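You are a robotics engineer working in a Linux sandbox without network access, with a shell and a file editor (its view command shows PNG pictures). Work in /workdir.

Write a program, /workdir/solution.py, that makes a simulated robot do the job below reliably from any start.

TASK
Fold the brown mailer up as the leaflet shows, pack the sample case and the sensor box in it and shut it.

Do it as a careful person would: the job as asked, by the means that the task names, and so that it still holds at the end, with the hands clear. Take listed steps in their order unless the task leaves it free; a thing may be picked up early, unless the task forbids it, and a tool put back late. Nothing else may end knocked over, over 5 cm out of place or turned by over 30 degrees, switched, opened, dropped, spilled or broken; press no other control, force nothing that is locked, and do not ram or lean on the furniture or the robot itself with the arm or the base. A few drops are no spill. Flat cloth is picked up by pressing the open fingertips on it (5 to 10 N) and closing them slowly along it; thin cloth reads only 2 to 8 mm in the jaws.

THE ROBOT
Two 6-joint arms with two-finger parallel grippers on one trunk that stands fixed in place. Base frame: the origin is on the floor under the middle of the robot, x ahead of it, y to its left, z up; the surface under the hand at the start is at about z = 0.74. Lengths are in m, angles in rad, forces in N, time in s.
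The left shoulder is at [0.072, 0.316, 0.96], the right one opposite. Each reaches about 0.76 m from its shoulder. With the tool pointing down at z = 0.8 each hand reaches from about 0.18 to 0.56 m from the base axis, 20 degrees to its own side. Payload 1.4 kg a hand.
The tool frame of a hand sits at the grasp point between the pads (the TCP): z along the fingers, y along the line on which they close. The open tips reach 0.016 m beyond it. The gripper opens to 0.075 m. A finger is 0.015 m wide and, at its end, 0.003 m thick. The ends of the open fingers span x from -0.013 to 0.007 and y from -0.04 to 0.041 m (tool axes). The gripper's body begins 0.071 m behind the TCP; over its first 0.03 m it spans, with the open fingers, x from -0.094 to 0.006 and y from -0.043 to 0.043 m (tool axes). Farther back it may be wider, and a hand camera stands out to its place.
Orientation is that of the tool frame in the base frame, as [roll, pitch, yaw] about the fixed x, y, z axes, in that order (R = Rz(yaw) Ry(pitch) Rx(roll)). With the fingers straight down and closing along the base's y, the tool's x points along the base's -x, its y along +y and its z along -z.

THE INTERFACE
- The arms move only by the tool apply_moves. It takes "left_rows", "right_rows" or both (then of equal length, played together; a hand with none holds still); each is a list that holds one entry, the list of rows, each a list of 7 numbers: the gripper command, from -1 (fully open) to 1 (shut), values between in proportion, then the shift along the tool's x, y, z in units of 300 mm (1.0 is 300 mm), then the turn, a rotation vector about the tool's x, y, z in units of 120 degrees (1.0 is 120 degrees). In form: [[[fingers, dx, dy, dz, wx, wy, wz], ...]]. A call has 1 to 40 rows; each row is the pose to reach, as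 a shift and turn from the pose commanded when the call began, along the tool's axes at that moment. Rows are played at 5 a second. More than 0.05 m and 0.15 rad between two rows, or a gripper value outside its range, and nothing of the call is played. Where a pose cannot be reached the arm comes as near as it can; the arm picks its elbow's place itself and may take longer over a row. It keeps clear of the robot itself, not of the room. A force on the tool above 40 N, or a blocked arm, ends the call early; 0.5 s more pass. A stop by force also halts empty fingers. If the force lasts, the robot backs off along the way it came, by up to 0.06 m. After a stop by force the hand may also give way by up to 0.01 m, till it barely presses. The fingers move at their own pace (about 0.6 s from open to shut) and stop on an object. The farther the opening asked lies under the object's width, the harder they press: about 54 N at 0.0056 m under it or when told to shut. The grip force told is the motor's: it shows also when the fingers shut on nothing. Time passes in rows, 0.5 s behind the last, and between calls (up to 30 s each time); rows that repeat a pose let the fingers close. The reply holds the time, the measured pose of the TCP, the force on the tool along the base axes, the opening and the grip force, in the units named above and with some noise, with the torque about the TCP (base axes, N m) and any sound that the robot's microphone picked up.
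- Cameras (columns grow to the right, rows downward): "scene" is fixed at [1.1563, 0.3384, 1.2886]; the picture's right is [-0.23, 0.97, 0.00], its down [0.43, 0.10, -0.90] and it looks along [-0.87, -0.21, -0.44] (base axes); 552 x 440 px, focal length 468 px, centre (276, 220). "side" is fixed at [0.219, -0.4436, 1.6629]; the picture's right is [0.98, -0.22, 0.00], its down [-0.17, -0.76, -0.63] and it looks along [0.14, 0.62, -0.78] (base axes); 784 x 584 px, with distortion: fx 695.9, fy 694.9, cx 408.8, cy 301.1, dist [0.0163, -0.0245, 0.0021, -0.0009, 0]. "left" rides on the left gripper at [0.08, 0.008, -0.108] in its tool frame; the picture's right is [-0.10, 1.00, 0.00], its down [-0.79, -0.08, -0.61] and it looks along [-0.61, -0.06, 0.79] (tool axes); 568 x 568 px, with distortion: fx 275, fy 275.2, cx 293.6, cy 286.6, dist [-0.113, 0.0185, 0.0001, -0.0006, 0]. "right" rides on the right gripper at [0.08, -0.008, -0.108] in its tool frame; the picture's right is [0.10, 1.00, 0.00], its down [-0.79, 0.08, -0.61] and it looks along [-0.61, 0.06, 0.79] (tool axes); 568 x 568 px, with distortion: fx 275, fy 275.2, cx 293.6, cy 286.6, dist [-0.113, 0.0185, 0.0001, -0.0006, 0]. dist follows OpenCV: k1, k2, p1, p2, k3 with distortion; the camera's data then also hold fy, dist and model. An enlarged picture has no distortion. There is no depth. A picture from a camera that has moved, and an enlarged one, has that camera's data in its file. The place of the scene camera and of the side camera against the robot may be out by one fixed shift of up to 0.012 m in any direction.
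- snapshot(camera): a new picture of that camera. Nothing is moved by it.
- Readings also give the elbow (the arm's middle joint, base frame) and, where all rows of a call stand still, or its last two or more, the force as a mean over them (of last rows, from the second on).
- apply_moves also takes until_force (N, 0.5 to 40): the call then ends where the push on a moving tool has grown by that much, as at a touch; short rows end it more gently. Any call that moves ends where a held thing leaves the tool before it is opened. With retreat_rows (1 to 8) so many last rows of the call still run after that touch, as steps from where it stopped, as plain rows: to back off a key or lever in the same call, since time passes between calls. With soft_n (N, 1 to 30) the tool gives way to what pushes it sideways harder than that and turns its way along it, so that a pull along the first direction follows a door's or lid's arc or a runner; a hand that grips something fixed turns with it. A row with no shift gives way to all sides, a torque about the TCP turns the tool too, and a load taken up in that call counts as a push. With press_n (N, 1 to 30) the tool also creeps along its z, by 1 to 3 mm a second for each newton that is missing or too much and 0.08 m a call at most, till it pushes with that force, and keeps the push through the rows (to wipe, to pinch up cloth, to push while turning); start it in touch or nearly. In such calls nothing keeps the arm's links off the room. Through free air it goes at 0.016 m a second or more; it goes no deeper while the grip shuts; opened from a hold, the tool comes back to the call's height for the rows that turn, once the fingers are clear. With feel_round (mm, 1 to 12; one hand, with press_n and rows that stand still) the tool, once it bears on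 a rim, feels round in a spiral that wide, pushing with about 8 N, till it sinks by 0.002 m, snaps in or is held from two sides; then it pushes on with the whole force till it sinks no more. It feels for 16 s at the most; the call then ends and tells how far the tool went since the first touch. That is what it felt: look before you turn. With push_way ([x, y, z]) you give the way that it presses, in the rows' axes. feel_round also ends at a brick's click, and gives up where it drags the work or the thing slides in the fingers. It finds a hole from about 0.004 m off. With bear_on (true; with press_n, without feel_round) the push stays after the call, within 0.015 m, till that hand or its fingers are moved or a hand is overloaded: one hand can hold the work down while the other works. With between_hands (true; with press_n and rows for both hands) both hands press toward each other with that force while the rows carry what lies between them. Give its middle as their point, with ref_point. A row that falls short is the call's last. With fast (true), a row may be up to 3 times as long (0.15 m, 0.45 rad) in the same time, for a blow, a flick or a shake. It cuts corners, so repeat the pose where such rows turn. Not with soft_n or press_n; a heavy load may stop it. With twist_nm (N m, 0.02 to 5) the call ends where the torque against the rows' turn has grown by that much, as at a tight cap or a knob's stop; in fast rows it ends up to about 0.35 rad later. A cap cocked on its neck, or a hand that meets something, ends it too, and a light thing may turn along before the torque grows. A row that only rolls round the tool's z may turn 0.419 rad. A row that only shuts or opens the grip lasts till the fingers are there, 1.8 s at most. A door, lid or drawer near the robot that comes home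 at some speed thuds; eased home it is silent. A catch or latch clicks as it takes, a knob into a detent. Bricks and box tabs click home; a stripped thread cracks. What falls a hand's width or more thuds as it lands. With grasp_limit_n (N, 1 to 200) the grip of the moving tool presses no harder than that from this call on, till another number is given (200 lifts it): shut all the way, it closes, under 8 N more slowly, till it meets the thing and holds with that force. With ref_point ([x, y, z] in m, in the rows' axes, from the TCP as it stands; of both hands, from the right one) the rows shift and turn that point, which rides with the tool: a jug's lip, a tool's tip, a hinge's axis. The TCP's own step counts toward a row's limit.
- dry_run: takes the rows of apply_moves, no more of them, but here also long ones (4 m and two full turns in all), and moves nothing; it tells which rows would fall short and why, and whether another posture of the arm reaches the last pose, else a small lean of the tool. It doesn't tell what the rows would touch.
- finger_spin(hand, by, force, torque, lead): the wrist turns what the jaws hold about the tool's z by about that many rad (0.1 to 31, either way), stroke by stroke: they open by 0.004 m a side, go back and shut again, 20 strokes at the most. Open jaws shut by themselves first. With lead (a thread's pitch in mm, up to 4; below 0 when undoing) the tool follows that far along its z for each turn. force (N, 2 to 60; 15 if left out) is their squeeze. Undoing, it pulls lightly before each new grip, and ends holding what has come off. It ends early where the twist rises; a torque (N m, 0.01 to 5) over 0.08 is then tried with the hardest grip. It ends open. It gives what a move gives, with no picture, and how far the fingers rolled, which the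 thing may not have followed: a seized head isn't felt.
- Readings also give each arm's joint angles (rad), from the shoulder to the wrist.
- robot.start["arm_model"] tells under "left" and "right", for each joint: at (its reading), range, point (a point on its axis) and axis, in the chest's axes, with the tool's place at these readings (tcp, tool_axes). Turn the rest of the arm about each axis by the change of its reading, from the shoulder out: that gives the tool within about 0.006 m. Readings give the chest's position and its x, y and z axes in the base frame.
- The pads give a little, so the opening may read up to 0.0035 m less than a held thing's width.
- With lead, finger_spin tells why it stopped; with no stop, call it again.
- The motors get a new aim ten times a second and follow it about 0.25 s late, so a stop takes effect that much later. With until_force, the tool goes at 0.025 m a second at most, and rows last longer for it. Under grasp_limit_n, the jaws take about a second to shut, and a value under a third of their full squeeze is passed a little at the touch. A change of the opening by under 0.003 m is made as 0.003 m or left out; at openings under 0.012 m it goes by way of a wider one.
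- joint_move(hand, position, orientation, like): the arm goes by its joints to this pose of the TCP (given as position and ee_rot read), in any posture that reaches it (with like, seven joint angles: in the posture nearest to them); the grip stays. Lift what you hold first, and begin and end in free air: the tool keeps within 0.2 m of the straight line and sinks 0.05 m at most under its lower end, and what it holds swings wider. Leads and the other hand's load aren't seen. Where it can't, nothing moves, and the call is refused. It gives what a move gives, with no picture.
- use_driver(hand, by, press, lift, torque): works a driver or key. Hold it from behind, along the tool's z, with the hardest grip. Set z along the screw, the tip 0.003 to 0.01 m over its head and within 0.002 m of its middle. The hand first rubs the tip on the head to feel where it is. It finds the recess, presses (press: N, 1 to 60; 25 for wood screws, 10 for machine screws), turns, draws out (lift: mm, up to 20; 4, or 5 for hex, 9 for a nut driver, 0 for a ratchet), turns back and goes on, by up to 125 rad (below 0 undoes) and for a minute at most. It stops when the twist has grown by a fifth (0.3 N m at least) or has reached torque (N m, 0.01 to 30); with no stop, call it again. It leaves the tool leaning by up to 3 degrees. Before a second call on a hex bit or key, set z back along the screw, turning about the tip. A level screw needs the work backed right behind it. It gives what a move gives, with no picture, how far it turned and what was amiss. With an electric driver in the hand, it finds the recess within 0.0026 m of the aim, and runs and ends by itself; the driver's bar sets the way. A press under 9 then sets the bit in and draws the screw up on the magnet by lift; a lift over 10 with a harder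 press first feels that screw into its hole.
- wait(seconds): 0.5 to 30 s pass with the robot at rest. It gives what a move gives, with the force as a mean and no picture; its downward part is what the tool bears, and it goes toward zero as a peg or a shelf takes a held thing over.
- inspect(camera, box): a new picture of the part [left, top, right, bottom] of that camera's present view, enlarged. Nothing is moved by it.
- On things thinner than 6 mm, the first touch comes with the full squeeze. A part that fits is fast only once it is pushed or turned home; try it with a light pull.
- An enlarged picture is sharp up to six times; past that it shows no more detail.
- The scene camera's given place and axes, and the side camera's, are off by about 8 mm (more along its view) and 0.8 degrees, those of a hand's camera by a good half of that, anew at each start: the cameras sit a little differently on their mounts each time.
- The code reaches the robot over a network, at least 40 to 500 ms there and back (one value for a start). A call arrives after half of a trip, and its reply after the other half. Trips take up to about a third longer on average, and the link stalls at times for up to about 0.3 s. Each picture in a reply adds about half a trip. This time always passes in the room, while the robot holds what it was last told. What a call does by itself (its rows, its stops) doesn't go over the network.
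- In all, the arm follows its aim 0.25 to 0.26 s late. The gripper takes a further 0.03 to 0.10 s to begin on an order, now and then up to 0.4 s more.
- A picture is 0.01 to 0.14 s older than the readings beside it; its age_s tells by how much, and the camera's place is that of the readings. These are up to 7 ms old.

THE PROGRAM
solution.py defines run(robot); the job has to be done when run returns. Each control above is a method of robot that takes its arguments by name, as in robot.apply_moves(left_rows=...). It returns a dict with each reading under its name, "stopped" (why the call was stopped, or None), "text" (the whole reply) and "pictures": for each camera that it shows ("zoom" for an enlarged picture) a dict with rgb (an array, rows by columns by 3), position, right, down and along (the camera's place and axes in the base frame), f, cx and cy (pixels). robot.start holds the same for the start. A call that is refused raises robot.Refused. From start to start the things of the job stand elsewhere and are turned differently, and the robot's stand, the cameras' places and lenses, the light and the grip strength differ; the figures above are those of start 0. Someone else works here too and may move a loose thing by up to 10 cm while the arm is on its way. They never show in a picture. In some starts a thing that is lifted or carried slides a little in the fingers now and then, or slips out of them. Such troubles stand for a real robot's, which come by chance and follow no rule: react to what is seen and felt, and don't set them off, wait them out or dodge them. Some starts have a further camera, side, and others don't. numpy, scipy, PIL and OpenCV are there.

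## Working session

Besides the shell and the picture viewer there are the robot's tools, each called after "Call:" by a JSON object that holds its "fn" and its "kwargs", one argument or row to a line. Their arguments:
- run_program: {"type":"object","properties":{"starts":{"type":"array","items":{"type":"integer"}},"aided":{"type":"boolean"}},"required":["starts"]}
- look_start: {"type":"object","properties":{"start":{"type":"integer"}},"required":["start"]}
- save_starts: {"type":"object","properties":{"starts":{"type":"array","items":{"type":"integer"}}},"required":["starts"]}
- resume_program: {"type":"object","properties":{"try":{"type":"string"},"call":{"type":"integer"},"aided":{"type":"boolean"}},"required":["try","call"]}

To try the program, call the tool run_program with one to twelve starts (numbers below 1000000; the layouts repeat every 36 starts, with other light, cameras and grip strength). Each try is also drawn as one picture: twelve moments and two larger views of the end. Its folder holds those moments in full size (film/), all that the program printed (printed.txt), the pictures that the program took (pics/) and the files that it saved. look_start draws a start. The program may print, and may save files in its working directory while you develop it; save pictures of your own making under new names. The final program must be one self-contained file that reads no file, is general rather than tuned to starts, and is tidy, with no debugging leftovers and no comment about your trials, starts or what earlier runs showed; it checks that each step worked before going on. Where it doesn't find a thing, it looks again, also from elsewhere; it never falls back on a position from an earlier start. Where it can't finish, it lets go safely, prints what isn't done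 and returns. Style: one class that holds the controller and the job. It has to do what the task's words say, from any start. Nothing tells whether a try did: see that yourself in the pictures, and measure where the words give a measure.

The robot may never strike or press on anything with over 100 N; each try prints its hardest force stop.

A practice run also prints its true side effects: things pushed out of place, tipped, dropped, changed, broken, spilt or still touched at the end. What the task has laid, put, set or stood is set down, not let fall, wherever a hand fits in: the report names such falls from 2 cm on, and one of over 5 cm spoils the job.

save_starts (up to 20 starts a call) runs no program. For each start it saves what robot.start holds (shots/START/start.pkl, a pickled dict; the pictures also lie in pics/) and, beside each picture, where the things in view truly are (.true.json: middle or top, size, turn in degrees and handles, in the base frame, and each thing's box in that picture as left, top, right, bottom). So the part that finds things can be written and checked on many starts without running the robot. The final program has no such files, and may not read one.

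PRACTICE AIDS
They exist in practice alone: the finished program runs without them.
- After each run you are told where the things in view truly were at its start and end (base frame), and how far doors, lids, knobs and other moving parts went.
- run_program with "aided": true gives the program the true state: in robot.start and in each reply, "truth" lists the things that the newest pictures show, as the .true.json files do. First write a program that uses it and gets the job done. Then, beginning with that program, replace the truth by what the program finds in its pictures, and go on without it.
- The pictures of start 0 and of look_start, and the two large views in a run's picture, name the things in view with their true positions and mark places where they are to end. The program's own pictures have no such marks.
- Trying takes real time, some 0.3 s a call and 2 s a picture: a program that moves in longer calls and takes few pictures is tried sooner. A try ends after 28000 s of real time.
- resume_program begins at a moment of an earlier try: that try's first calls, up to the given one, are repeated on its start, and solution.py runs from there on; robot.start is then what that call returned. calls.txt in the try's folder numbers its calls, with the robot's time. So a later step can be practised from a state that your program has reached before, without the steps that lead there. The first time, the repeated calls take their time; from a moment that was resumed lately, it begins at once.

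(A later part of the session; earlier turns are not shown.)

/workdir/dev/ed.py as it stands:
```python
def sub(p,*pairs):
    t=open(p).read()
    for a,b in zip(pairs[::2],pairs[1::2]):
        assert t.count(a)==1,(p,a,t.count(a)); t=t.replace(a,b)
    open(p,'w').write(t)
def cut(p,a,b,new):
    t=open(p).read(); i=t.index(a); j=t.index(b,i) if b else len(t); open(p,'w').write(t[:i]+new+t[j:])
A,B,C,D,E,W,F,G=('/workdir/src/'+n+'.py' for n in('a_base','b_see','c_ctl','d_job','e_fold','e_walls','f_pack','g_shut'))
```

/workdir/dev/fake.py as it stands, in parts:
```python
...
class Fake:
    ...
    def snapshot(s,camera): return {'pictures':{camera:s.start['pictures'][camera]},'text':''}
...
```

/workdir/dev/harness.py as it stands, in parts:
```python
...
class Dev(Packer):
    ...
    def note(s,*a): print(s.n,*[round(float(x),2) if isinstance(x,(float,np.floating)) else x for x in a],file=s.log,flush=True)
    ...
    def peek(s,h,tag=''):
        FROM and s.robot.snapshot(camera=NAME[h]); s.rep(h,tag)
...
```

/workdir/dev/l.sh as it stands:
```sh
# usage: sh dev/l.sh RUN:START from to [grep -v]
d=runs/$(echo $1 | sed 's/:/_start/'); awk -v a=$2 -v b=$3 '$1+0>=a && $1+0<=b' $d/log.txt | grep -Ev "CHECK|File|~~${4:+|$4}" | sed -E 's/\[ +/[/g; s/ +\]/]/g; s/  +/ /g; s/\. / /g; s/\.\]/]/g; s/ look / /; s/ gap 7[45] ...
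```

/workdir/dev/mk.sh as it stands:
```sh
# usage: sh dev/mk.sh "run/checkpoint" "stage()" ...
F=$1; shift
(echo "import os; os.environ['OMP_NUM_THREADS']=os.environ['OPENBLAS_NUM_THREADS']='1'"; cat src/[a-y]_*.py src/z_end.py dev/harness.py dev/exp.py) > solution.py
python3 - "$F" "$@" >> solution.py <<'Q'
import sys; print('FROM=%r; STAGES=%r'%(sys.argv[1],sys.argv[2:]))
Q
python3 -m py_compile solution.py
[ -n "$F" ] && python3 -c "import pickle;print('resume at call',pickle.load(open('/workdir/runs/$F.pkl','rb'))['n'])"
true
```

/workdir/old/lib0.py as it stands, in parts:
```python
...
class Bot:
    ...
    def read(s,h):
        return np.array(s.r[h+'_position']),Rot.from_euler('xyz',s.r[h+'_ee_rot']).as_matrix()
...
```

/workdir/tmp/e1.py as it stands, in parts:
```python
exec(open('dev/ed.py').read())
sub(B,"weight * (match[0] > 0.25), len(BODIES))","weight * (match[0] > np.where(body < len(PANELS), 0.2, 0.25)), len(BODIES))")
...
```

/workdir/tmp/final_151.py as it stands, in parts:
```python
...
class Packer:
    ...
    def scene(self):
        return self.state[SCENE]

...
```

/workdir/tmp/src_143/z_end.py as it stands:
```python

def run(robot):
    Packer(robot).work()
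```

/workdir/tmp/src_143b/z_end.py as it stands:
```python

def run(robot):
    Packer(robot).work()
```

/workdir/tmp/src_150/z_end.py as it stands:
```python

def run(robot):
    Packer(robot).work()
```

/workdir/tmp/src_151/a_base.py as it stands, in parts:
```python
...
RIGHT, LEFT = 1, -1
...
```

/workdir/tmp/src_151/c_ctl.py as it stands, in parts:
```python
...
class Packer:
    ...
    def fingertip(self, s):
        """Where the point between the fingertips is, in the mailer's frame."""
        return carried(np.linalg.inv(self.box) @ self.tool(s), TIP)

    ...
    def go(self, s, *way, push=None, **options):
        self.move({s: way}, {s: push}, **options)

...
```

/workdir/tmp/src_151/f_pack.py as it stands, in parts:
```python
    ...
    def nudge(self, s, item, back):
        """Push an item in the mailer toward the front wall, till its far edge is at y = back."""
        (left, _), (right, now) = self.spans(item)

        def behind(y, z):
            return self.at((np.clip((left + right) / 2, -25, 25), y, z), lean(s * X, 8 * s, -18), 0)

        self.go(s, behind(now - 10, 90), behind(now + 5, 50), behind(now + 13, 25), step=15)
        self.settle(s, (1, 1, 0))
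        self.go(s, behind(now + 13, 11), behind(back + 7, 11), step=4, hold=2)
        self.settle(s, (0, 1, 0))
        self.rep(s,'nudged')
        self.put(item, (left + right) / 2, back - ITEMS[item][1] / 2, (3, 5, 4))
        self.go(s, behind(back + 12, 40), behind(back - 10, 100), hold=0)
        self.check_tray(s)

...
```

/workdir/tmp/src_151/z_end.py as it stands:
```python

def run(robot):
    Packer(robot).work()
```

```bash
cd /workdir && cat tmp/ck.py tmp/v.py; ls runs/160_start157 runs/160_start157/pics | head -60; sed -n 1,110p src/a_base.py
```

```text
import sys
exec(''.join(open(f'/workdir/src/{n}.py').read() for n in('a_base','b_see','c_ctl','d_job','e_fold','e_walls','f_pack','g_shut'))); exec(open('/workdir/dev/vis.py').read())
class Q(Packer):
    tell=True
    def note(s,*a): print(*a)
def ck(p):
    b=Q.__new__(Q); b.locked=set(); b.load=None; b.caution=4; b.__dict__.update(upgraded(pickle.load(open(f'/workdir/runs/{p.replace(":","_start")}.pkl','rb')))); return b
import sys
exec(''.join(open(f'/workdir/src/{n}.py').read() for n in('a_base','b_see','c_ctl'))); exec(open('/workdir/dev/vis.py').read())
ims=[]
for n in sys.argv[2:]:
    b,h,p=restore(glob.glob(f'/workdir/runs/{sys.argv[1].replace(":","_start") if ":" in sys.argv[1] else sys.argv[1]+"_*"}/looks/{int(n):04d}.pkl')[0]); b.state=b.d.get('after',b.state)
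    ims.append(overlay(p,b.camera(p),b.scene))
sheet(ims,min(len(ims),2 if len(ims)==4 else 3),int(os.environ.get('PW',568)))
runs/160_start157:
calls.txt
clear_away65.pkl
crease112.pkl
crease131.pkl
crease142.pkl
crease185.pkl
crease204.pkl
crease82.pkl
crease_blank144.pkl
crease_flap598.pkl
film
film.png
fold_tray338.pkl
fold_wings608.pkl
latch307.pkl
latch336.pkl
log.txt
looks
lower_lid619.pkl
mishap480.pkl
mishap649.pkl
mishap677.pkl
mishap699.pkl
pack588.pkl
pics
printed.txt
solution.py
stand_walls246.pkl
survey34.pkl
tuck645.pkl
work.pkl

runs/160_start157/pics:
000_left.json
000_left.png
000_right.json
000_right.png
000_scene.json
000_scene.png
000_side.json
000_side.png
005_right.json
005_right.png
008_right.json
008_right.png
010_right.json
010_right.png
013_right.json
013_right.png
017_right.json
017_right.png
020_right.json
020_right.png
023_right.json
023_right.png
027_left.json
027_left.png
030_left.json
030_left.png
"""Fold the brown mailer, pack the sample case and the sensor box in it, and shut it.

Lengths are in mm and z counts from the table top. Hinge angles, yaws and leans are in degrees.
The mailer's frame lies in the middle of its floor, x to the right and y toward the lid.
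A side s is +1 for the right hand or the mailer's right half, and -1 for the left.
"""
import contextlib
import itertools
import operator
import re

import cv2
import numpy as np

RIGHT, LEFT = 1, -1
SIDES = (RIGHT, LEFT)
NAME = {RIGHT: 'right', LEFT: 'left'}
TABLE = 740.0
X, Y, Z = np.eye(3)
by_score = operator.itemgetter(0)


# ---------------------------------------------------------------- poses

def unit(v):
    v = np.asarray(v, float)
    return v / np.linalg.norm(v, axis=-1, keepdims=True)


def spin(vector):
    """Rotation matrix of a rotation vector (rad)."""
    return cv2.Rodrigues(np.asarray(vector, float))[0]


def about(axis, degrees):
    return spin(np.radians(degrees) * np.asarray(axis, float))


def spin_of(R):
    """Rotation vector (rad) of a rotation matrix."""
    v = np.array([R[2, 1] - R[1, 2], R[0, 2] - R[2, 0], R[1, 0] - R[0, 1]]) / 2
    return v if np.trace(R) > 2.999999 else cv2.Rodrigues(np.ascontiguousarray(R))[0].ravel()


def pose(R=np.eye(3), p=(0, 0, 0)):
    T = np.eye(4)
    T[:3, :3], T[:3, 3] = R, p
    return T


def planar(x, y, yaw, z=0):
    return pose(about(Z, yaw), (x, y, z))


def flat(T):
    """The x, y and yaw of a pose."""
    return np.r_[T[:2, 3], np.degrees(np.arctan2(T[1, 0], T[0, 0]))]


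def carried(T, points):
    return np.asarray(points, float) @ T[:3, :3].T + T[:3, 3]


def between(A, B):
    """Shift and rotation vector from pose A to pose B, in A's axes."""
    return np.r_[A[:3, :3].T @ (B[:3, 3] - A[:3, 3]), spin_of(A[:3, :3].T @ B[:3, :3])]


def stepped(T, step):
    return T @ pose(spin(step[3:]), step[:3])


def frame(z, x):
    """Tool axes with the fingers along z and the camera's side as near to x as can be."""
    z = unit(z)
    x = unit(np.asarray(x, float) - z * (z @ np.asarray(x)))
    return np.column_stack([x, np.cross(z, x), z])


def lean(camera, to_x=0, to_y=0):
    """Tool axes for fingers that point down, with the wrist leaning toward +x and +y."""
    return frame(-np.r_[np.tan(np.radians([to_x, to_y])), 1], camera)


def polar(degrees):
    return np.array([np.cos(np.radians(degrees)), np.sin(np.radians(degrees))])


def grid(*ranges):
    return np.array(list(itertools.product(*ranges)), float)


def wrapped(degrees, period=360):
    return (degrees + period / 2) % period - period / 2


# ---------------------------------------------------------------- the arms

JOINT_LOW = np.array([-2.583, -1.536, 0.035, -1.536, 0.035, -2.059])
JOINT_HIGH = np.array([3.019, 2.059, 3.054, 1.536, 3.107, 2.059])
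JOINT_ZERO = np.array([0, 0, np.pi / 2, 0, np.pi / 2, 0])
JOINT_POINTS = np.array([[0, 0, 0], [20, 0, 0], [20, 0, 264], [265, 0, 324], [339, 0, 324], [339, 0, 324]])
SHOULDER = {s: np.array([60, -300 * s, 960 - TABLE]) for s in SIDES}
STIFFNESS = np.array([80, 80, 80, 10, 10, 10.0])
FRICTION = np.radians([0.28, 1.25, 0.85, 0.7, 0.75, 0.68])
OPEN = 75.0
TIP = np.array([0, 0, 16.0])

# What the motors do not read, as mean and spread: joint offsets, sag per N m, backlash, shift and
# turn of the shoulder, link lengths, shift and turn of the camera on its mount.
```

```bash
cd /workdir && cat > solution.py <<'Q'
def run(robot):
    for c in ('left','right','side','scene'):
        r=robot.snapshot(camera=c)
    print(r['text'][:600])
Q
```

```text
(no output)
```

Call:
{"fn": "resume_program", "kwargs": {
  "try": "160_start157",
  "call": 363,
  "aided": true
}}

```text
start 157: the program ran to its end; ended at 758 s after 4 calls; force stops 0; side effects: mailer samples is still touched; picture: runs/161_start157/film.png
truly, at the start (base frame, m): brown mailer middle [0.413, 0.074, 0.741], turned -113.0 degrees; sample case middle [0.65, 0.413, 0.749], turned -91.0 degrees; brown mailer inside top [0.417, 0.073, 0.743], turned -113.0 degrees; sensor box middle [0.486, -0.326, 0.75], turned 124.0 degrees; brown mailer right inner wall middle [0.33, -0.121, 0.741], turned to 0.0 degrees (shut 90.0, open 0.0); brown mailer right wall top middle [0.344, -0.089, 0.741], turned to 0.0 degrees (shut 90.0, open 0.0); brown mailer right outer wall middle [0.358, -0.056, 0.741], turned to 0.0 degrees (shut 90.0, open 0.0); brown mailer right front ear middle [0.27, -0.012, 0.741], turned to -0.0 degrees (shut 90.0, open 0.0); brown mailer right back ear middle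 [0.45, -0.088, 0.741], turned to 0.0 degrees (shut 90.0, open 0.0); brown mailer right lid wing middle [0.548, -0.115, 0.741], turned to 0.0 degrees (shut 90.0, open 0.0); brown mailer front wall middle [0.322, 0.113, 0.741], turned to 0.0 degrees (shut 90.0, open 0.0); brown mailer back wall middle [0.504, 0.036, 0.741], turned to -0.0 degrees (shut 90.0, open 0.0); brown mailer lid middle [0.594, -0.002, 0.741], turned to -0.0 degrees (shut 90.0, open 0.0); brown mailer left front ear middle [0.376, 0.237, 0.741], turned to -0.0 degrees (shut 90.0, open 0.0); brown mailer left inner wall middle [0.496, 0.27, 0.741], turned to 0.0 degrees (shut 90.0, open 0.0); brown mailer left wall top middle [0.482, 0.237, 0.741], turned to 0.0 degrees (shut 90.0, open 0.0)
truly, at the end (base frame, m): brown mailer middle [0.357, -0.004, 0.741], turned -97.0 degrees; sample case middle [0.359, -0.01, 0.752], turned 83.0 degrees; brown mailer inside top [0.361, -0.005, 0.743], turned -97.0 degrees; sensor box middle [0.457, -0.395, 0.75], turned 120.0 degrees; brown mailer back wall middle [0.423, -0.013, 0.774], turned to 89.4 degrees (shut 90.0, open 0.0); brown mailer front wall middle [0.291, 0.004, 0.774], turned to 89.4 degrees (shut 90.0, open 0.0); brown mailer left inner wall middle [0.37, 0.096, 0.774], turned to 86.3 degrees (shut 90.0, open 0.0); brown mailer right inner wall middle [0.344, -0.105, 0.774], turned to 86.0 degrees (shut 90.0, open 0.0); brown mailer left back ear middle [0.407, 0.095, 0.773], turned to 89.6 degrees (shut 90.0, open 0.0); brown mailer lid middle [0.426, -0.013, 0.871], turned to -1.5 degrees (shut 90.0, open 0.0); brown mailer left outer wall middle [0.371, 0.103, 0.774], turned to 89.6 degrees (shut 90.0, open 0.0); brown mailer left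 wall top middle [0.37, 0.1, 0.806], turned to 93.1 degrees (shut 90.0, open 0.0); brown mailer right outer wall middle [0.343, -0.112, 0.774], turned to 89.6 degrees (shut 90.0, open 0.0); brown mailer right wall top middle [0.344, -0.109, 0.806], turned to 93.3 degrees (shut 90.0, open 0.0); brown mailer left front ear middle [0.334, 0.105, 0.773], turned to 89.6 degrees (shut 90.0, open 0.0); brown mailer left lid wing middle [0.441, 0.107, 0.873], turned to -0.0 degrees (shut 90.0, open 0.0)
truly, parts that move: brown mailer right inner wall turns from 90 (shut) to 0 (open) degrees: 0 at the start, 0 to 108.7 on the way, 86 at the end; brown mailer right wall top turns from 90 (shut) to 0 (open) degrees: 0 at the start, 0 to 98.1 on the way, 93.3 at the end; brown mailer right outer wall turns from 90 (shut) to 0 (open) degrees: 0 at the start, 0 to 110.6 on the way, 89.6 at the end; brown mailer right front ear turns from 90 (shut) to 0 (open) degrees: -0 at the start, -0 to 132.3 on the way, 89.6 at the end; brown mailer right back ear turns from 90 (shut) to 0 (open) degrees: 0 at the start, 0 to 132.1 on the way, 89.6 at the end; brown mailer right lid wing turns from 90 (shut) to 0 (open) degrees: 0 at the start, -2.4 to 0.1 on the way, -1.2 at the end; brown mailer front wall turns from 90 (shut) to 0 (open) degrees: 0 at the start, -0.1 to 92 on the way, 89.4 at the end; brown mailer back wall turns from 90 (shut) to 0 (open) degrees: -0 at the start, -0 to 92 on the way, 89.4 at the end
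taken
```

```bash
cd /workdir && ls runs/161_start157/pics && python3 - <<'Q'
import cv2,glob,numpy as np
ims=[cv2.resize(cv2.imread(f),(560,500)) for f in sorted(glob.glob('/workdir/runs/161_start157/pics/*.png'))[-4:]]
cv2.imwrite('/workdir/tmp/a.png',np.vstack([np.hstack(ims[:2]),np.hstack(ims[2:4])]))
Q
cp tmp/final_151.py solution.py
```

```text
412_left.json
412_left.png
413_right.json
413_right.png
414_side.json
414_side.png
415_scene.json
415_scene.png
```

View /workdir/tmp/a.png

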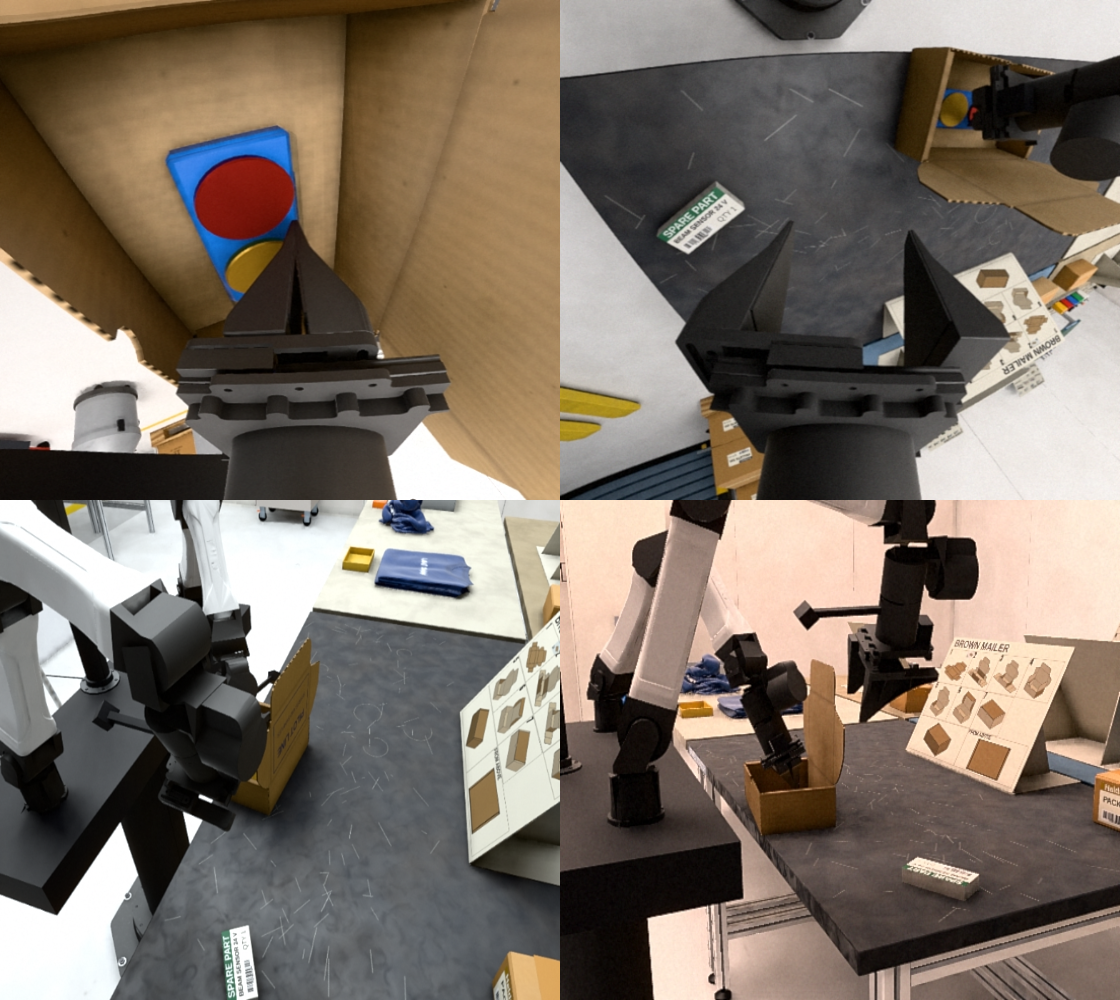

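```bash
cd /workdir && python3 - <<'Q'
exec(open('dev/ed.py').read())
sub(F,"""        self.go(s, behind(now + 13, 11), behind(back + 7, 11), step=4, hold=2)
""","""        self.peek(s,'above')
        self.go(s, behind(now + 13, 11), step=4)
        self.peek(s,'behind')
        self.go(s, behind(now + 3, 11), step=4)
        self.peek(s,'touch')
        self.go(s, behind(back + 7, 11), step=4, hold=2)
        self.peek(s,'pushed')
""")
Q
sh dev/mk.sh "160_start157/fold_tray338" "retire(RIGHT)" "lay('sample case',-25,10,0)" "nudge(LEFT,'sample case',3)"
```

```text
resume at call 338
```

Call:
{"fn": "resume_program", "kwargs": {
  "try": "160_start157",
  "call": 338,
  "aided": true
}}

```text
start 157: the program ran to its end; ended at 804 s after 52 calls; force stops 0; side effects: none; picture: runs/162_start157/film.png
truly, at the start (base frame, m): brown mailer middle [0.413, 0.074, 0.741], turned -113.0 degrees; sample case middle [0.65, 0.413, 0.749], turned -91.0 degrees; brown mailer inside top [0.417, 0.073, 0.743], turned -113.0 degrees; sensor box middle [0.486, -0.326, 0.75], turned 124.0 degrees; brown mailer right inner wall middle [0.33, -0.121, 0.741], turned to 0.0 degrees (shut 90.0, open 0.0); brown mailer right wall top middle [0.344, -0.089, 0.741], turned to 0.0 degrees (shut 90.0, open 0.0); brown mailer right outer wall middle [0.358, -0.056, 0.741], turned to 0.0 degrees (shut 90.0, open 0.0); brown mailer right front ear middle [0.27, -0.012, 0.741], turned to -0.0 degrees (shut 90.0, open 0.0); brown mailer right back ear middle [0.45, -0.088, 0.741], turned to 0.0 degrees (shut 90.0, open 0.0); brown mailer right lid wing middle [0.548, -0.115, 0.741], turned to 0.0 degrees (shut 90.0, open 0.0); brown mailer front wall middle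 [0.322, 0.113, 0.741], turned to 0.0 degrees (shut 90.0, open 0.0); brown mailer back wall middle [0.504, 0.036, 0.741], turned to -0.0 degrees (shut 90.0, open 0.0); brown mailer lid middle [0.594, -0.002, 0.741], turned to -0.0 degrees (shut 90.0, open 0.0); brown mailer left front ear middle [0.376, 0.237, 0.741], turned to -0.0 degrees (shut 90.0, open 0.0); brown mailer left inner wall middle [0.496, 0.27, 0.741], turned to 0.0 degrees (shut 90.0, open 0.0); brown mailer left wall top middle [0.482, 0.237, 0.741], turned to 0.0 degrees (shut 90.0, open 0.0)
truly, at the end (base frame, m): brown mailer middle [0.357, -0.004, 0.741], turned -97.0 degrees; sample case middle [0.356, -0.005, 0.752], turned 83.0 degrees; brown mailer inside top [0.361, -0.005, 0.743], turned -97.0 degrees; sensor box middle [0.457, -0.395, 0.75], turned 120.0 degrees; brown mailer right lid wing middle [0.411, -0.134, 0.873], turned to -1.2 degrees (shut 90.0, open 0.0); brown mailer left lid wing middle [0.441, 0.107, 0.873], turned to -0.0 degrees (shut 90.0, open 0.0); brown mailer left wall top middle [0.37, 0.1, 0.806], turned to 93.1 degrees (shut 90.0, open 0.0); brown mailer right wall top middle [0.343, -0.109, 0.806], turned to 93.3 degrees (shut 90.0, open 0.0); brown mailer left outer wall middle [0.37, 0.103, 0.774], turned to 89.6 degrees (shut 90.0, open 0.0); brown mailer right back ear middle [0.38, -0.113, 0.773], turned to 89.6 degrees (shut 90.0, open 0.0); brown mailer right outer wall middle [0.343, -0.112, 0.774], turned to 89.6 degrees (shut 90.0, open 0.0); brown mailer left front ear middle [0.333, 0.105, 0.773], turned to 89.6 degrees (shut 90.0, open 0.0); brown mailer left inner wall middle [0.37, 0.096, 0.774], turned to 86.3 degrees (shut 90.0, open 0.0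); brown mailer right inner wall middle [0.344, -0.105, 0.774], turned to 86.0 degrees (shut 90.0, open 0.0); brown mailer left back ear middle [0.407, 0.095, 0.773], turned to 89.6 degrees (shut 90.0, open 0.0); brown mailer tuck flap middle [0.429, -0.014, 0.965], turned to 0.0 degrees (shut 90.0, open 0.0)
truly, parts that move: brown mailer right inner wall turns from 90 (shut) to 0 (open) degrees: 0 at the start, 0 to 108.7 on the way, 86 at the end; brown mailer right wall top turns from 90 (shut) to 0 (open) degrees: 0 at the start, 0 to 98.1 on the way, 93.3 at the end; brown mailer right outer wall turns from 90 (shut) to 0 (open) degrees: 0 at the start, 0 to 110.6 on the way, 89.6 at the end; brown mailer right front ear turns from 90 (shut) to 0 (open) degrees: -0 at the start, -0 to 132.3 on the way, 89.6 at the end; brown mailer right back ear turns from 90 (shut) to 0 (open) degrees: 0 at the start, 0 to 132.1 on the way, 89.6 at the end; brown mailer right lid wing turns from 90 (shut) to 0 (open) degrees: 0 at the start, -2.4 to 0.1 on the way, -1.2 at the end; brown mailer front wall turns from 90 (shut) to 0 (open) degrees: 0 at the start, -0.1 to 92 on the way, 89.4 at the end; brown mailer back wall turns from 90 (shut) to 0 (open) degrees: -0 at the start, -0 to 92 on the way, 89.4 at the end
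```

```bash
cd /workdir && cp tmp/final_151.py solution.py; W=150 sh dev/l.sh 162:157 340 400 | head -24; ls runs/162_start157/pics/*.png | head -12; python3 - <<'Q'
import cv2,glob,numpy as np
fs=sorted(glob.glob('/workdir/runs/162_start157/pics/*left.png'))
ims=[cv2.resize(cv2.imread(f)[100:400,130:430],(400,400)) for f in fs[2:6]]
cv2.imwrite('/workdir/tmp/a.png',np.hstack(ims))
Q
```

```text
341 l 0.00 d[0.1 0.1 0.2] box[358.3 -6.2 -96.4] e[1.3 -2.2 0.6] lr=94(-) li=86(-) sampl[433.3 453.4 270.2](1.0)e[-2.7 1.4 0.2]
343 grasp l err [-7.9 -7.2 -2.3] gap 56.2
351 down l err [1 -2.8 -6.2] gap 55.9
355 l 0.81 d[0.6 -0.2 0.2] box[358.9 -6.2 -96.6] e[1.9 -2.2 0.4] sampl[356.9 -1.5 -96.1](0.9)e[-0.1 -3.5 1.9]
355 == nudge(LEFT,'sample case',3)
360 above l err [3.3 2.9 -1] gap 0.0
362 behind l err [3.3 2.2 10.7] gap 0.0
364 touch l err [5 11.6 12.3] gap 0.0
366 pushed l err [4.9 27.8 11.5] gap 0.0
369 nudged l err [4.4 12.4 11.7] gap 0.0
372 l 0.80 d[-0.6 -0.2 0.2] box[358.9 -6.6 -96.7] e[1.9 -2.6 0.3] sampl[335.9 -5.8 -97.3](0.3)e[-20.1 -0.8 -0.3]
381 VIA left [31, 17, 31, 20, 13, 0]
390 sample case [358.4 -6.2 83.5] 0.97
runs/162_start157/pics/388_left.png
runs/162_start157/pics/403_left.png
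runs/162_start157/pics/408_left.png
runs/162_start157/pics/410_left.png
runs/162_start157/pics/412_left.png
runs/162_start157/pics/414_left.png
runs/162_start157/pics/421_left.png
runs/162_start157/pics/423_right.png
runs/162_start157/pics/425_right.png
runs/162_start157/pics/427_right.png
runs/162_start157/pics/429_right.png
runs/162_start157/pics/432_left.png
```

View /workdir/tmp/a.png

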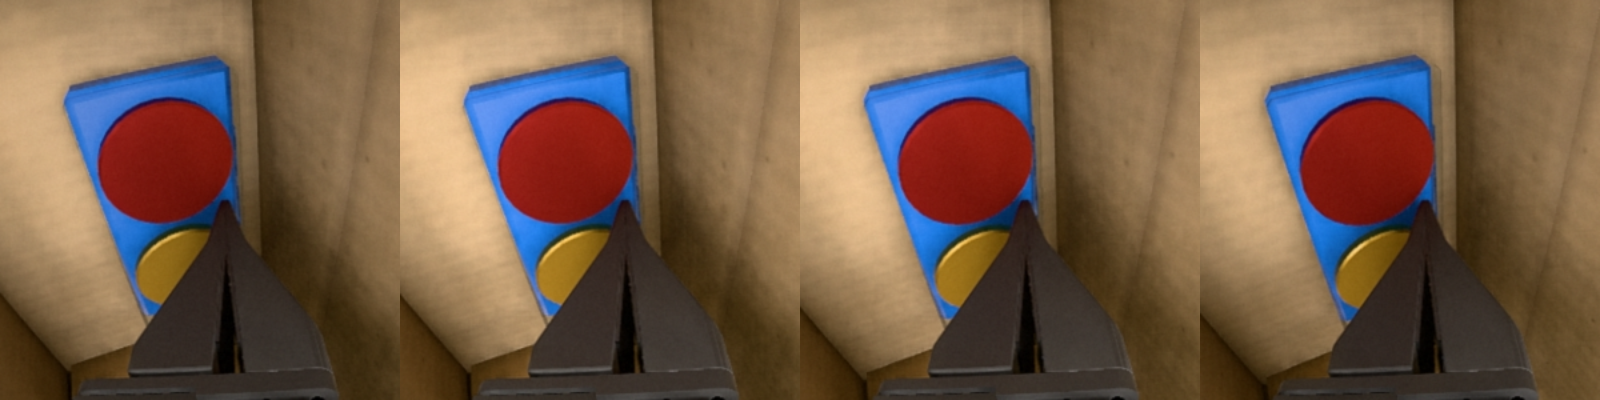

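```bash
cd /workdir && grep -n "" runs/162_start157/calls.txt | sed -n 352,364p; python3 - <<'Q'
exec(open('dev/ed.py').read())
sub(F,"""        self.go(s, behind(now - 10, 90), behind(now + 5, 50), behind(now + 13, 25), step=15)
""","""        self.spy('start')
        for w in (behind(now - 10, 90), behind(now + 5, 50), behind(now + 9, 37), behind(now + 13, 25)):
            self.go(s, w, step=15)
            self.spy('w')
""")
Q
cat dev/exp.py | head -20; cat >> dev/exp.py <<'Q'
def _spy(s,tag):
    for c in ('left','scene'): s.robot.snapshot(camera=c)
    s.note(tag,s.fingertip(LEFT),*[(t['name'],t['centre'],t.get('now',t.get('yaw'))) for t in s.truth if t['name'] in('sample case','brown mailer','brown mailer lid','brown mailer front wall')])
Dev.spy=_spy
Q
sh dev/mk.sh "160_start157/fold_tray338" "retire(RIGHT)" "lay('sample case',-25,10,0)" "nudge(LEFT,'sample case',3)"
```

```text
352:352 738.8 s apply_moves
353:353 741.7 s apply_moves
354:354 744.0 s apply_moves
355:355 744.1 s snapshot
356:356 747.2 s apply_moves
357:357 748.5 s apply_moves
358:358 749.7 s apply_moves
359:359 751.0 s apply_moves
360:360 751.1 s snapshot
361:361 752.9 s apply_moves
362:362 753.0 s snapshot
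363:363 754.5 s apply_moves
364:364 754.6 s snapshot
resume at call 338
```

Call:
{"fn": "resume_program", "kwargs": {
  "try": "160_start157",
  "call": 338,
  "aided": true
}}

```text
start 157: the program ran to its end; ended at 712 s after 4 calls; force stops 1, the hardest at 40 N; side effects: mailer samples is still touched; picture: runs/163_start157/film.png
truly, at the start (base frame, m): brown mailer middle [0.413, 0.074, 0.741], turned -113.0 degrees; sample case middle [0.65, 0.413, 0.749], turned -91.0 degrees; brown mailer inside top [0.417, 0.073, 0.743], turned -113.0 degrees; sensor box middle [0.486, -0.326, 0.75], turned 124.0 degrees; brown mailer right inner wall middle [0.33, -0.121, 0.741], turned to 0.0 degrees (shut 90.0, open 0.0); brown mailer right wall top middle [0.344, -0.089, 0.741], turned to 0.0 degrees (shut 90.0, open 0.0); brown mailer right outer wall middle [0.358, -0.056, 0.741], turned to 0.0 degrees (shut 90.0, open 0.0); brown mailer right front ear middle [0.27, -0.012, 0.741], turned to -0.0 degrees (shut 90.0, open 0.0); brown mailer right back ear middle [0.45, -0.088, 0.741], turned to 0.0 degrees (shut 90.0, open 0.0); brown mailer right lid wing middle [0.548, -0.115, 0.741], turned to 0.0 degrees (shut 90.0, open 0.0); brown mailer front wall middle [0.322, 0.113, 0.741], turned to 0.0 degrees (shut 90.0, open 0.0); brown mailer back wall middle [0.504, 0.036, 0.741], turned to -0.0 degrees (shut 90.0, open 0.0); brown mailer lid middle [0.594, -0.002, 0.741], turned to -0.0 degrees (shut 90.0, open 0.0); brown mailer left front ear middle [0.376, 0.237, 0.741], turned to -0.0 degrees (shut 90.0, open 0.0); brown mailer left inner wall middle [0.496, 0.27, 0.741], turned to 0.0 degrees (shut 90.0, open 0.0);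 brown mailer left wall top middle [0.482, 0.237, 0.741], turned to 0.0 degrees (shut 90.0, open 0.0)
truly, at the end (base frame, m): brown mailer middle [0.357, -0.004, 0.741], turned -97.0 degrees; sample case middle [0.441, 0.452, 0.749], turned -89.0 degrees; brown mailer inside top [0.361, -0.005, 0.743], turned -97.0 degrees; sensor box middle [0.457, -0.395, 0.75], turned 120.0 degrees; brown mailer right lid wing middle [0.41, -0.133, 0.873], turned to -1.2 degrees (shut 90.0, open 0.0); brown mailer right wall top middle [0.344, -0.109, 0.806], turned to 93.3 degrees (shut 90.0, open 0.0); brown mailer right outer wall middle [0.344, -0.112, 0.774], turned to 89.6 degrees (shut 90.0, open 0.0); brown mailer tuck flap middle [0.425, -0.013, 0.965], turned to 0.0 degrees (shut 90.0, open 0.0); brown mailer lid middle [0.425, -0.013, 0.871], turned to 0.3 degrees (shut 90.0, open 0.0); brown mailer back wall middle [0.424, -0.013, 0.774], turned to 89.3 degrees (shut 90.0, open 0.0); brown mailer left outer wall middle [0.371, 0.103, 0.774], turned to 89.6 degrees (shut 90.0, open 0.0); brown mailer left back ear middle [0.407, 0.095, 0.773], turned to 89.6 degrees (shut 90.0, open 0.0); brown mailer left wall top middle [0.371, 0.1, 0.806], turned to 93.1 degrees (shut 90.0, open 0.0); brown mailer left front ear middle [0.334, 0.105, 0.773], turned to 89.6 degrees (shut 90.0, open 0.0); brown mailer left inner wall middle [0.37, 0.096, 0.774], turned to 86.3 degrees (shut 90.0, open 0.0); brown mailer front wall middle [0.291, 0.004, 0.774], turned to 89.3 degrees (shut 90.0, open 0.0)
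truly, parts that move: brown mailer right inner wall turns from 90 (shut) to 0 (open) degrees: 0 at the start, 0 to 86 on the way, 86 at the end; brown mailer right wall top turns from 90 (shut) to 0 (open) degrees: 0 at the start, 0 to 93.3 on the way, 93.3 at the end; brown mailer right outer wall turns from 90 (shut) to 0 (open) degrees: 0 at the start, 0 to 89.6 on the way, 89.6 at the end; brown mailer right front ear turns from 90 (shut) to 0 (open) degrees: -0 at the start, -0 to 89.6 on the way, 89.6 at the end; brown mailer right back ear turns from 90 (shut) to 0 (open) degrees: 0 at the start, 0 to 89.6 on the way, 89.6 at the end; brown mailer right lid wing turns from 90 (shut) to 0 (open) degrees: 0 at the start, -1.2 to 0 on the way, -1.2 at the end; brown mailer front wall turns from 90 (shut) to 0 (open) degrees: 0 at the start, 0 to 89.3 on the way, 89.3 at the end; brown mailer back wall turns from 90 (shut) to 0 (open) degrees: -0 at the start, -0 to 89.3 on the way, 89.3 at the end
^^^
  File "solution.py", line 908, in play
    raise RuntimeError('a hand met something: ' + stopped)
RuntimeError: a hand met something: stopped in row 10 (left hand): the force on the tool passed its limit at 40 N (the readings are from after the stop); the commanded pose is now the measured one
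```

```bash
cd /workdir && cp tmp/final_151.py solution.py; W=220 sh dev/l.sh 163:157 300 400 | head -24; tail -8 runs/163_start157/calls.txt; sed -n 336,345p runs/162_start157/calls.txt; ls runs/163_start157/pics runs/163_start157/looks
```

```text
338 == retire(RIGHT)
339 == lay('sample case',-25,10,0)
341 l 0.00 d[-0.3 0.2 0.8] box[358.3 -6.2 -96.4] e[1.3 -2.2 0.6] lr=94(-) li=86(-) sampl[433.8 451.1 270.2](0.9)e[-2.2 -0.9 0.2]
342 > stopped in row 10 (left hand): the force on the tool passed its limit at 40 N (the readings are from after the stop); the commanded pose is now the measured one
342 STOP of 10 l last [-29 46.8 94.4 36.9 91.1 61.3] read [-29.2 45.4 93.8 37.7 91.7 60.8] off [6.3 3.7 10.8]
342 STOPPED False True [1.9 -1.3 -1.7] [-4.8 -6.2 -0.7]
342 132, in lay
335 695.3 s apply_moves
336 695.5 s snapshot
337 697.3 s apply_moves
338 699.5 s apply_moves
339 704.1 s apply_moves
340 708.2 s apply_moves
341 708.4 s snapshot
342 711.6 s apply_moves
336 695.5 s snapshot
337 697.3 s apply_moves
338 699.5 s apply_moves
339 704.1 s apply_moves
340 708.2 s apply_moves
341 708.3 s snapshot
342 711.4 s apply_moves
343 714.8 s apply_moves
344 716.3 s apply_moves
345 725.0 s apply_moves
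runs/163_start157/looks:
0341.pkl

runs/163_start157/pics:
389_left.json
389_left.png
```

View /workdir/runs/163_start157/film.png

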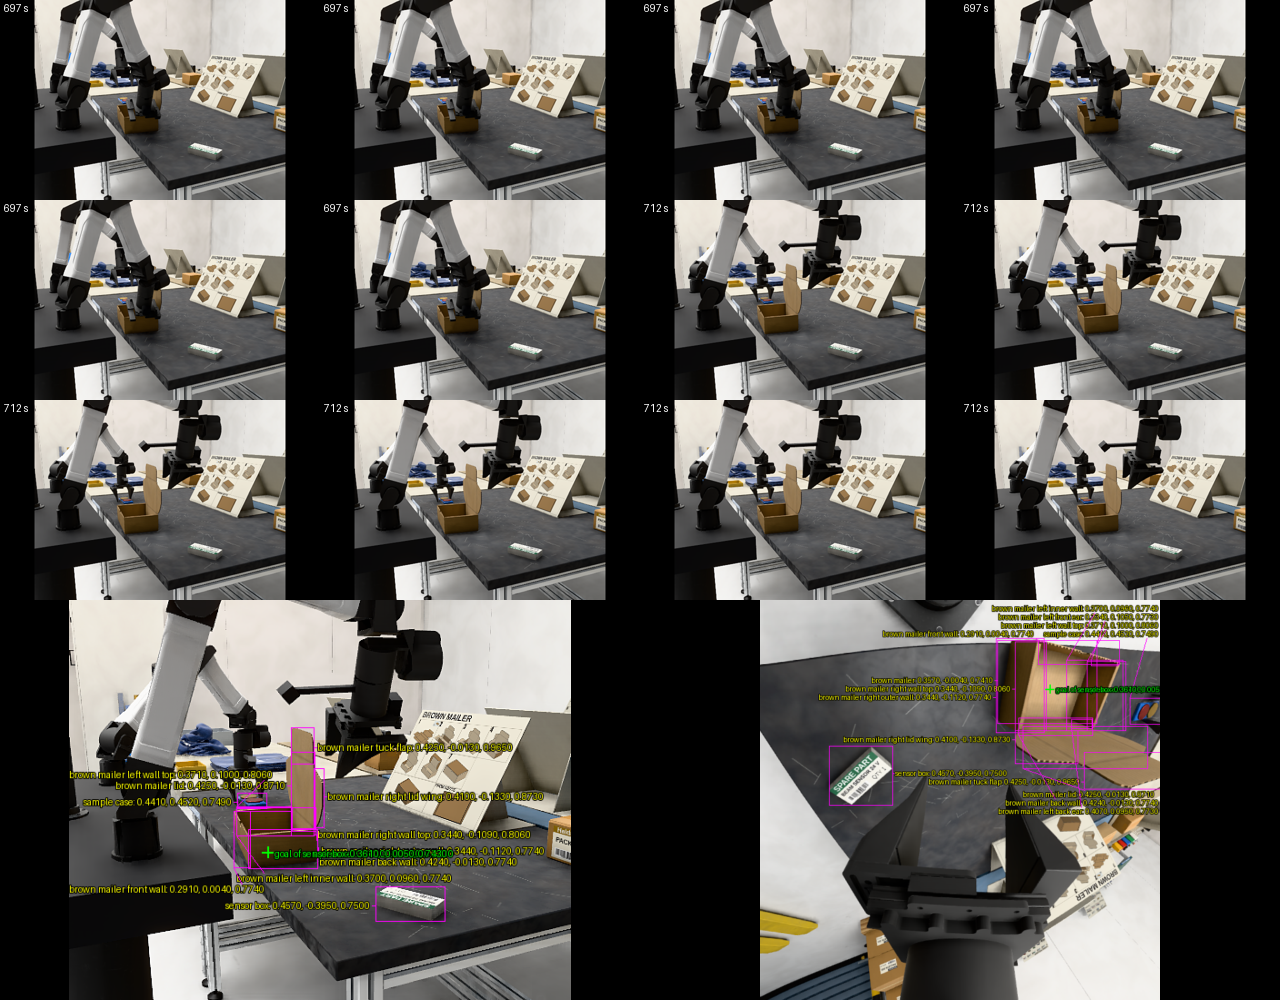

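```bash
cd /workdir && ls runs/162_start157/*.pkl; sh dev/mk.sh "162_start157/laysamplecase-25100" "nudge(LEFT,'sample case',3)"
```

```text
runs/162_start157/laysamplecase-25100.pkl
runs/162_start157/nudgeLEFTsamplecase3.pkl
runs/162_start157/retireRIGHT.pkl
resume at call 355
```

Call:
{"fn": "resume_program", "kwargs": {
  "try": "162_start157",
  "call": 355,
  "aided": true
}}

```text
start 157: the program ran to its end; ended at 808 s after 48 calls; force stops 0; side effects: none; picture: runs/164_start157/film.png
truly, at the start (base frame, m): brown mailer middle [0.413, 0.074, 0.741], turned -113.0 degrees; sample case middle [0.65, 0.413, 0.749], turned -91.0 degrees; brown mailer inside top [0.417, 0.073, 0.743], turned -113.0 degrees; sensor box middle [0.486, -0.326, 0.75], turned 124.0 degrees; brown mailer right inner wall middle [0.33, -0.121, 0.741], turned to 0.0 degrees (shut 90.0, open 0.0); brown mailer right wall top middle [0.344, -0.089, 0.741], turned to 0.0 degrees (shut 90.0, open 0.0); brown mailer right outer wall middle [0.358, -0.056, 0.741], turned to 0.0 degrees (shut 90.0, open 0.0); brown mailer right front ear middle [0.27, -0.012, 0.741], turned to -0.0 degrees (shut 90.0, open 0.0); brown mailer right back ear middle [0.45, -0.088, 0.741], turned to 0.0 degrees (shut 90.0, open 0.0); brown mailer right lid wing middle [0.548, -0.115, 0.741], turned to 0.0 degrees (shut 90.0, open 0.0); brown mailer front wall middle [0.322, 0.113, 0.741], turned to 0.0 degrees (shut 90.0, open 0.0); brown mailer back wall middle [0.504, 0.036, 0.741], turned to -0.0 degrees (shut 90.0, open 0.0); brown mailer lid middle [0.594, -0.002, 0.741], turned to -0.0 degrees (shut 90.0, open 0.0); brown mailer left front ear middle [0.376, 0.237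, 0.741], turned to -0.0 degrees (shut 90.0, open 0.0); brown mailer left inner wall middle [0.496, 0.27, 0.741], turned to 0.0 degrees (shut 90.0, open 0.0); brown mailer left wall top middle [0.482, 0.237, 0.741], turned to 0.0 degrees (shut 90.0, open 0.0)
truly, at the end (base frame, m): brown mailer middle [0.357, -0.004, 0.741], turned -97.0 degrees; sample case middle [0.353, -0.004, 0.752], turned 83.0 degrees; brown mailer inside top [0.361, -0.005, 0.743], turned -97.0 degrees; sensor box middle [0.457, -0.395, 0.75], turned 120.0 degrees; brown mailer right lid wing middle [0.411, -0.134, 0.873], turned to -1.2 degrees (shut 90.0, open 0.0); brown mailer left lid wing middle [0.441, 0.107, 0.873], turned to -0.0 degrees (shut 90.0, open 0.0); brown mailer right wall top middle [0.343, -0.109, 0.806], turned to 93.3 degrees (shut 90.0, open 0.0); brown mailer left wall top middle [0.37, 0.1, 0.806], turned to 93.1 degrees (shut 90.0, open 0.0); brown mailer right back ear middle [0.38, -0.113, 0.773], turned to 89.6 degrees (shut 90.0, open 0.0); brown mailer right outer wall middle [0.343, -0.112, 0.774], turned to 89.6 degrees (shut 90.0, open 0.0); brown mailer left outer wall middle [0.37, 0.103, 0.774], turned to 89.6 degrees (shut 90.0, open 0.0); brown mailer left front ear middle [0.333, 0.105, 0.773], turned to 89.6 degrees (shut 90.0, open 0.0); brown mailer right inner wall middle [0.344, -0.105, 0.774], turned to 86.0 degrees (shut 90.0, open 0.0); brown mailer left inner wall middle [0.37, 0.096, 0.774], turned to 86.3 degrees (shut 90.0, open 0.0); brown mailer left back ear middle [0.407, 0.095, 0.773], turned to 89.6 degrees (shut 90.0, open 0.0); brown mailer tuck flap middle [0.429, -0.014, 0.965], turned to 0.0 degrees (shut 90.0, open 0.0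)
truly, parts that move: brown mailer right inner wall turns from 90 (shut) to 0 (open) degrees: 0 at the start, 0 to 86 on the way, 86 at the end; brown mailer right wall top turns from 90 (shut) to 0 (open) degrees: 0 at the start, 0 to 93.3 on the way, 93.3 at the end; brown mailer right outer wall turns from 90 (shut) to 0 (open) degrees: 0 at the start, 0 to 89.6 on the way, 89.6 at the end; brown mailer right front ear turns from 90 (shut) to 0 (open) degrees: -0 at the start, -0 to 89.6 on the way, 89.6 at the end; brown mailer right back ear turns from 90 (shut) to 0 (open) degrees: 0 at the start, 0 to 89.6 on the way, 89.6 at the end; brown mailer right lid wing turns from 90 (shut) to 0 (open) degrees: 0 at the start, -1.2 to 0 on the way, -1.2 at the end; brown mailer front wall turns from 90 (shut) to 0 (open) degrees: 0 at the start, 0 to 89.4 on the way, 89.4 at the end; brown mailer back wall turns from 90 (shut) to 0 (open) degrees: -0 at the start, -0 to 89.4 on the way, 89.4 at the end
```

```bash
cd /workdir && cp tmp/final_151.py solution.py; W=300 sh dev/l.sh 164:157 300 392 | sed 's/brown mailer/m/g' | head -24; python3 - <<'Q'
import cv2,glob,numpy as np
fs=sorted(glob.glob('/workdir/runs/164_start157/pics/*left.png'))[:5]
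gs=sorted(glob.glob('/workdir/runs/164_start157/pics/*scene.png'))[:5]
a=[cv2.resize(cv2.imread(f)[50:450,80:480],(320,320)) for f in fs]
b=[cv2.resize(cv2.imread(f)[90:330,100:340],(320,320)) for f in gs]
cv2.imwrite('/workdir/tmp/a.png',np.vstack([np.hstack(a),np.hstack(b)]))
Q
```

```text
355 == nudge(LEFT,'sample case',3)
357 start [-27.2 -42.2 93.5] ('m', [0.357, -0.004, 0.741], -97.0) ('sample case', [0.357, 0.002, 0.752], 82.0) ('m front wall', [0.29, 0.004, 0.774], 89.3) ('m lid', [0.424, -0.013, 0.871], 0.2)
360 w [-7.9 8.8 75.1] ('m', [0.357, -0.004, 0.741], -97.0) ('sample case', [0.357, 0.002, 0.752], 82.0) ('m lid', [0.424, -0.013, 0.871], 0.2) ('m front wall', [0.29, 0.004, 0.774], 89.3)
363 w [-9.5 19.4 32.7] ('m', [0.357, -0.004, 0.741], -97.0) ('sample case', [0.357, 0.002, 0.752], 82.0) ('m front wall', [0.29, 0.004, 0.774], 89.3) ('m lid', [0.424, -0.013, 0.871], 0.2)
366 w [-11.5 21.5 22.3] ('m', [0.357, -0.004, 0.741], -97.0) ('sample case', [0.357, 0.002, 0.752], 82.0) ('m front wall', [0.29, 0.004, 0.774], 89.3) ('m lid', [0.424, -0.013, 0.871], 0.2)
369 w [-8.7 28.9 21.9] ('m', [0.357, -0.004, 0.741], -97.0) ('sample case', [0.363, -0.002, 0.752], 82.0) ('m front wall', [0.29, 0.004, 0.774], 89.3) ('m lid', [0.424, -0.013, 0.871], 0.2)
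373 above l err [2.6 2.1 -1.6] gap 0.0
375 behind l err [3.7 1.4 10.5] gap 0.0
377 touch l err [5.4 10.4 11.7] gap 0.0
379 pushed l err [5 26.2 12.1] gap 0.0
382 nudged l err [5.1 12.2 11.4] gap 0.0
385 l 0.82 d[-0.4 -0.4 0] box[359.1 -6.5 -96.7] e[2.1 -2.5 0.3] sampl[335.9 -5.2 -97.8](0.3)e[-17.1 -1.2 -0.8]
```

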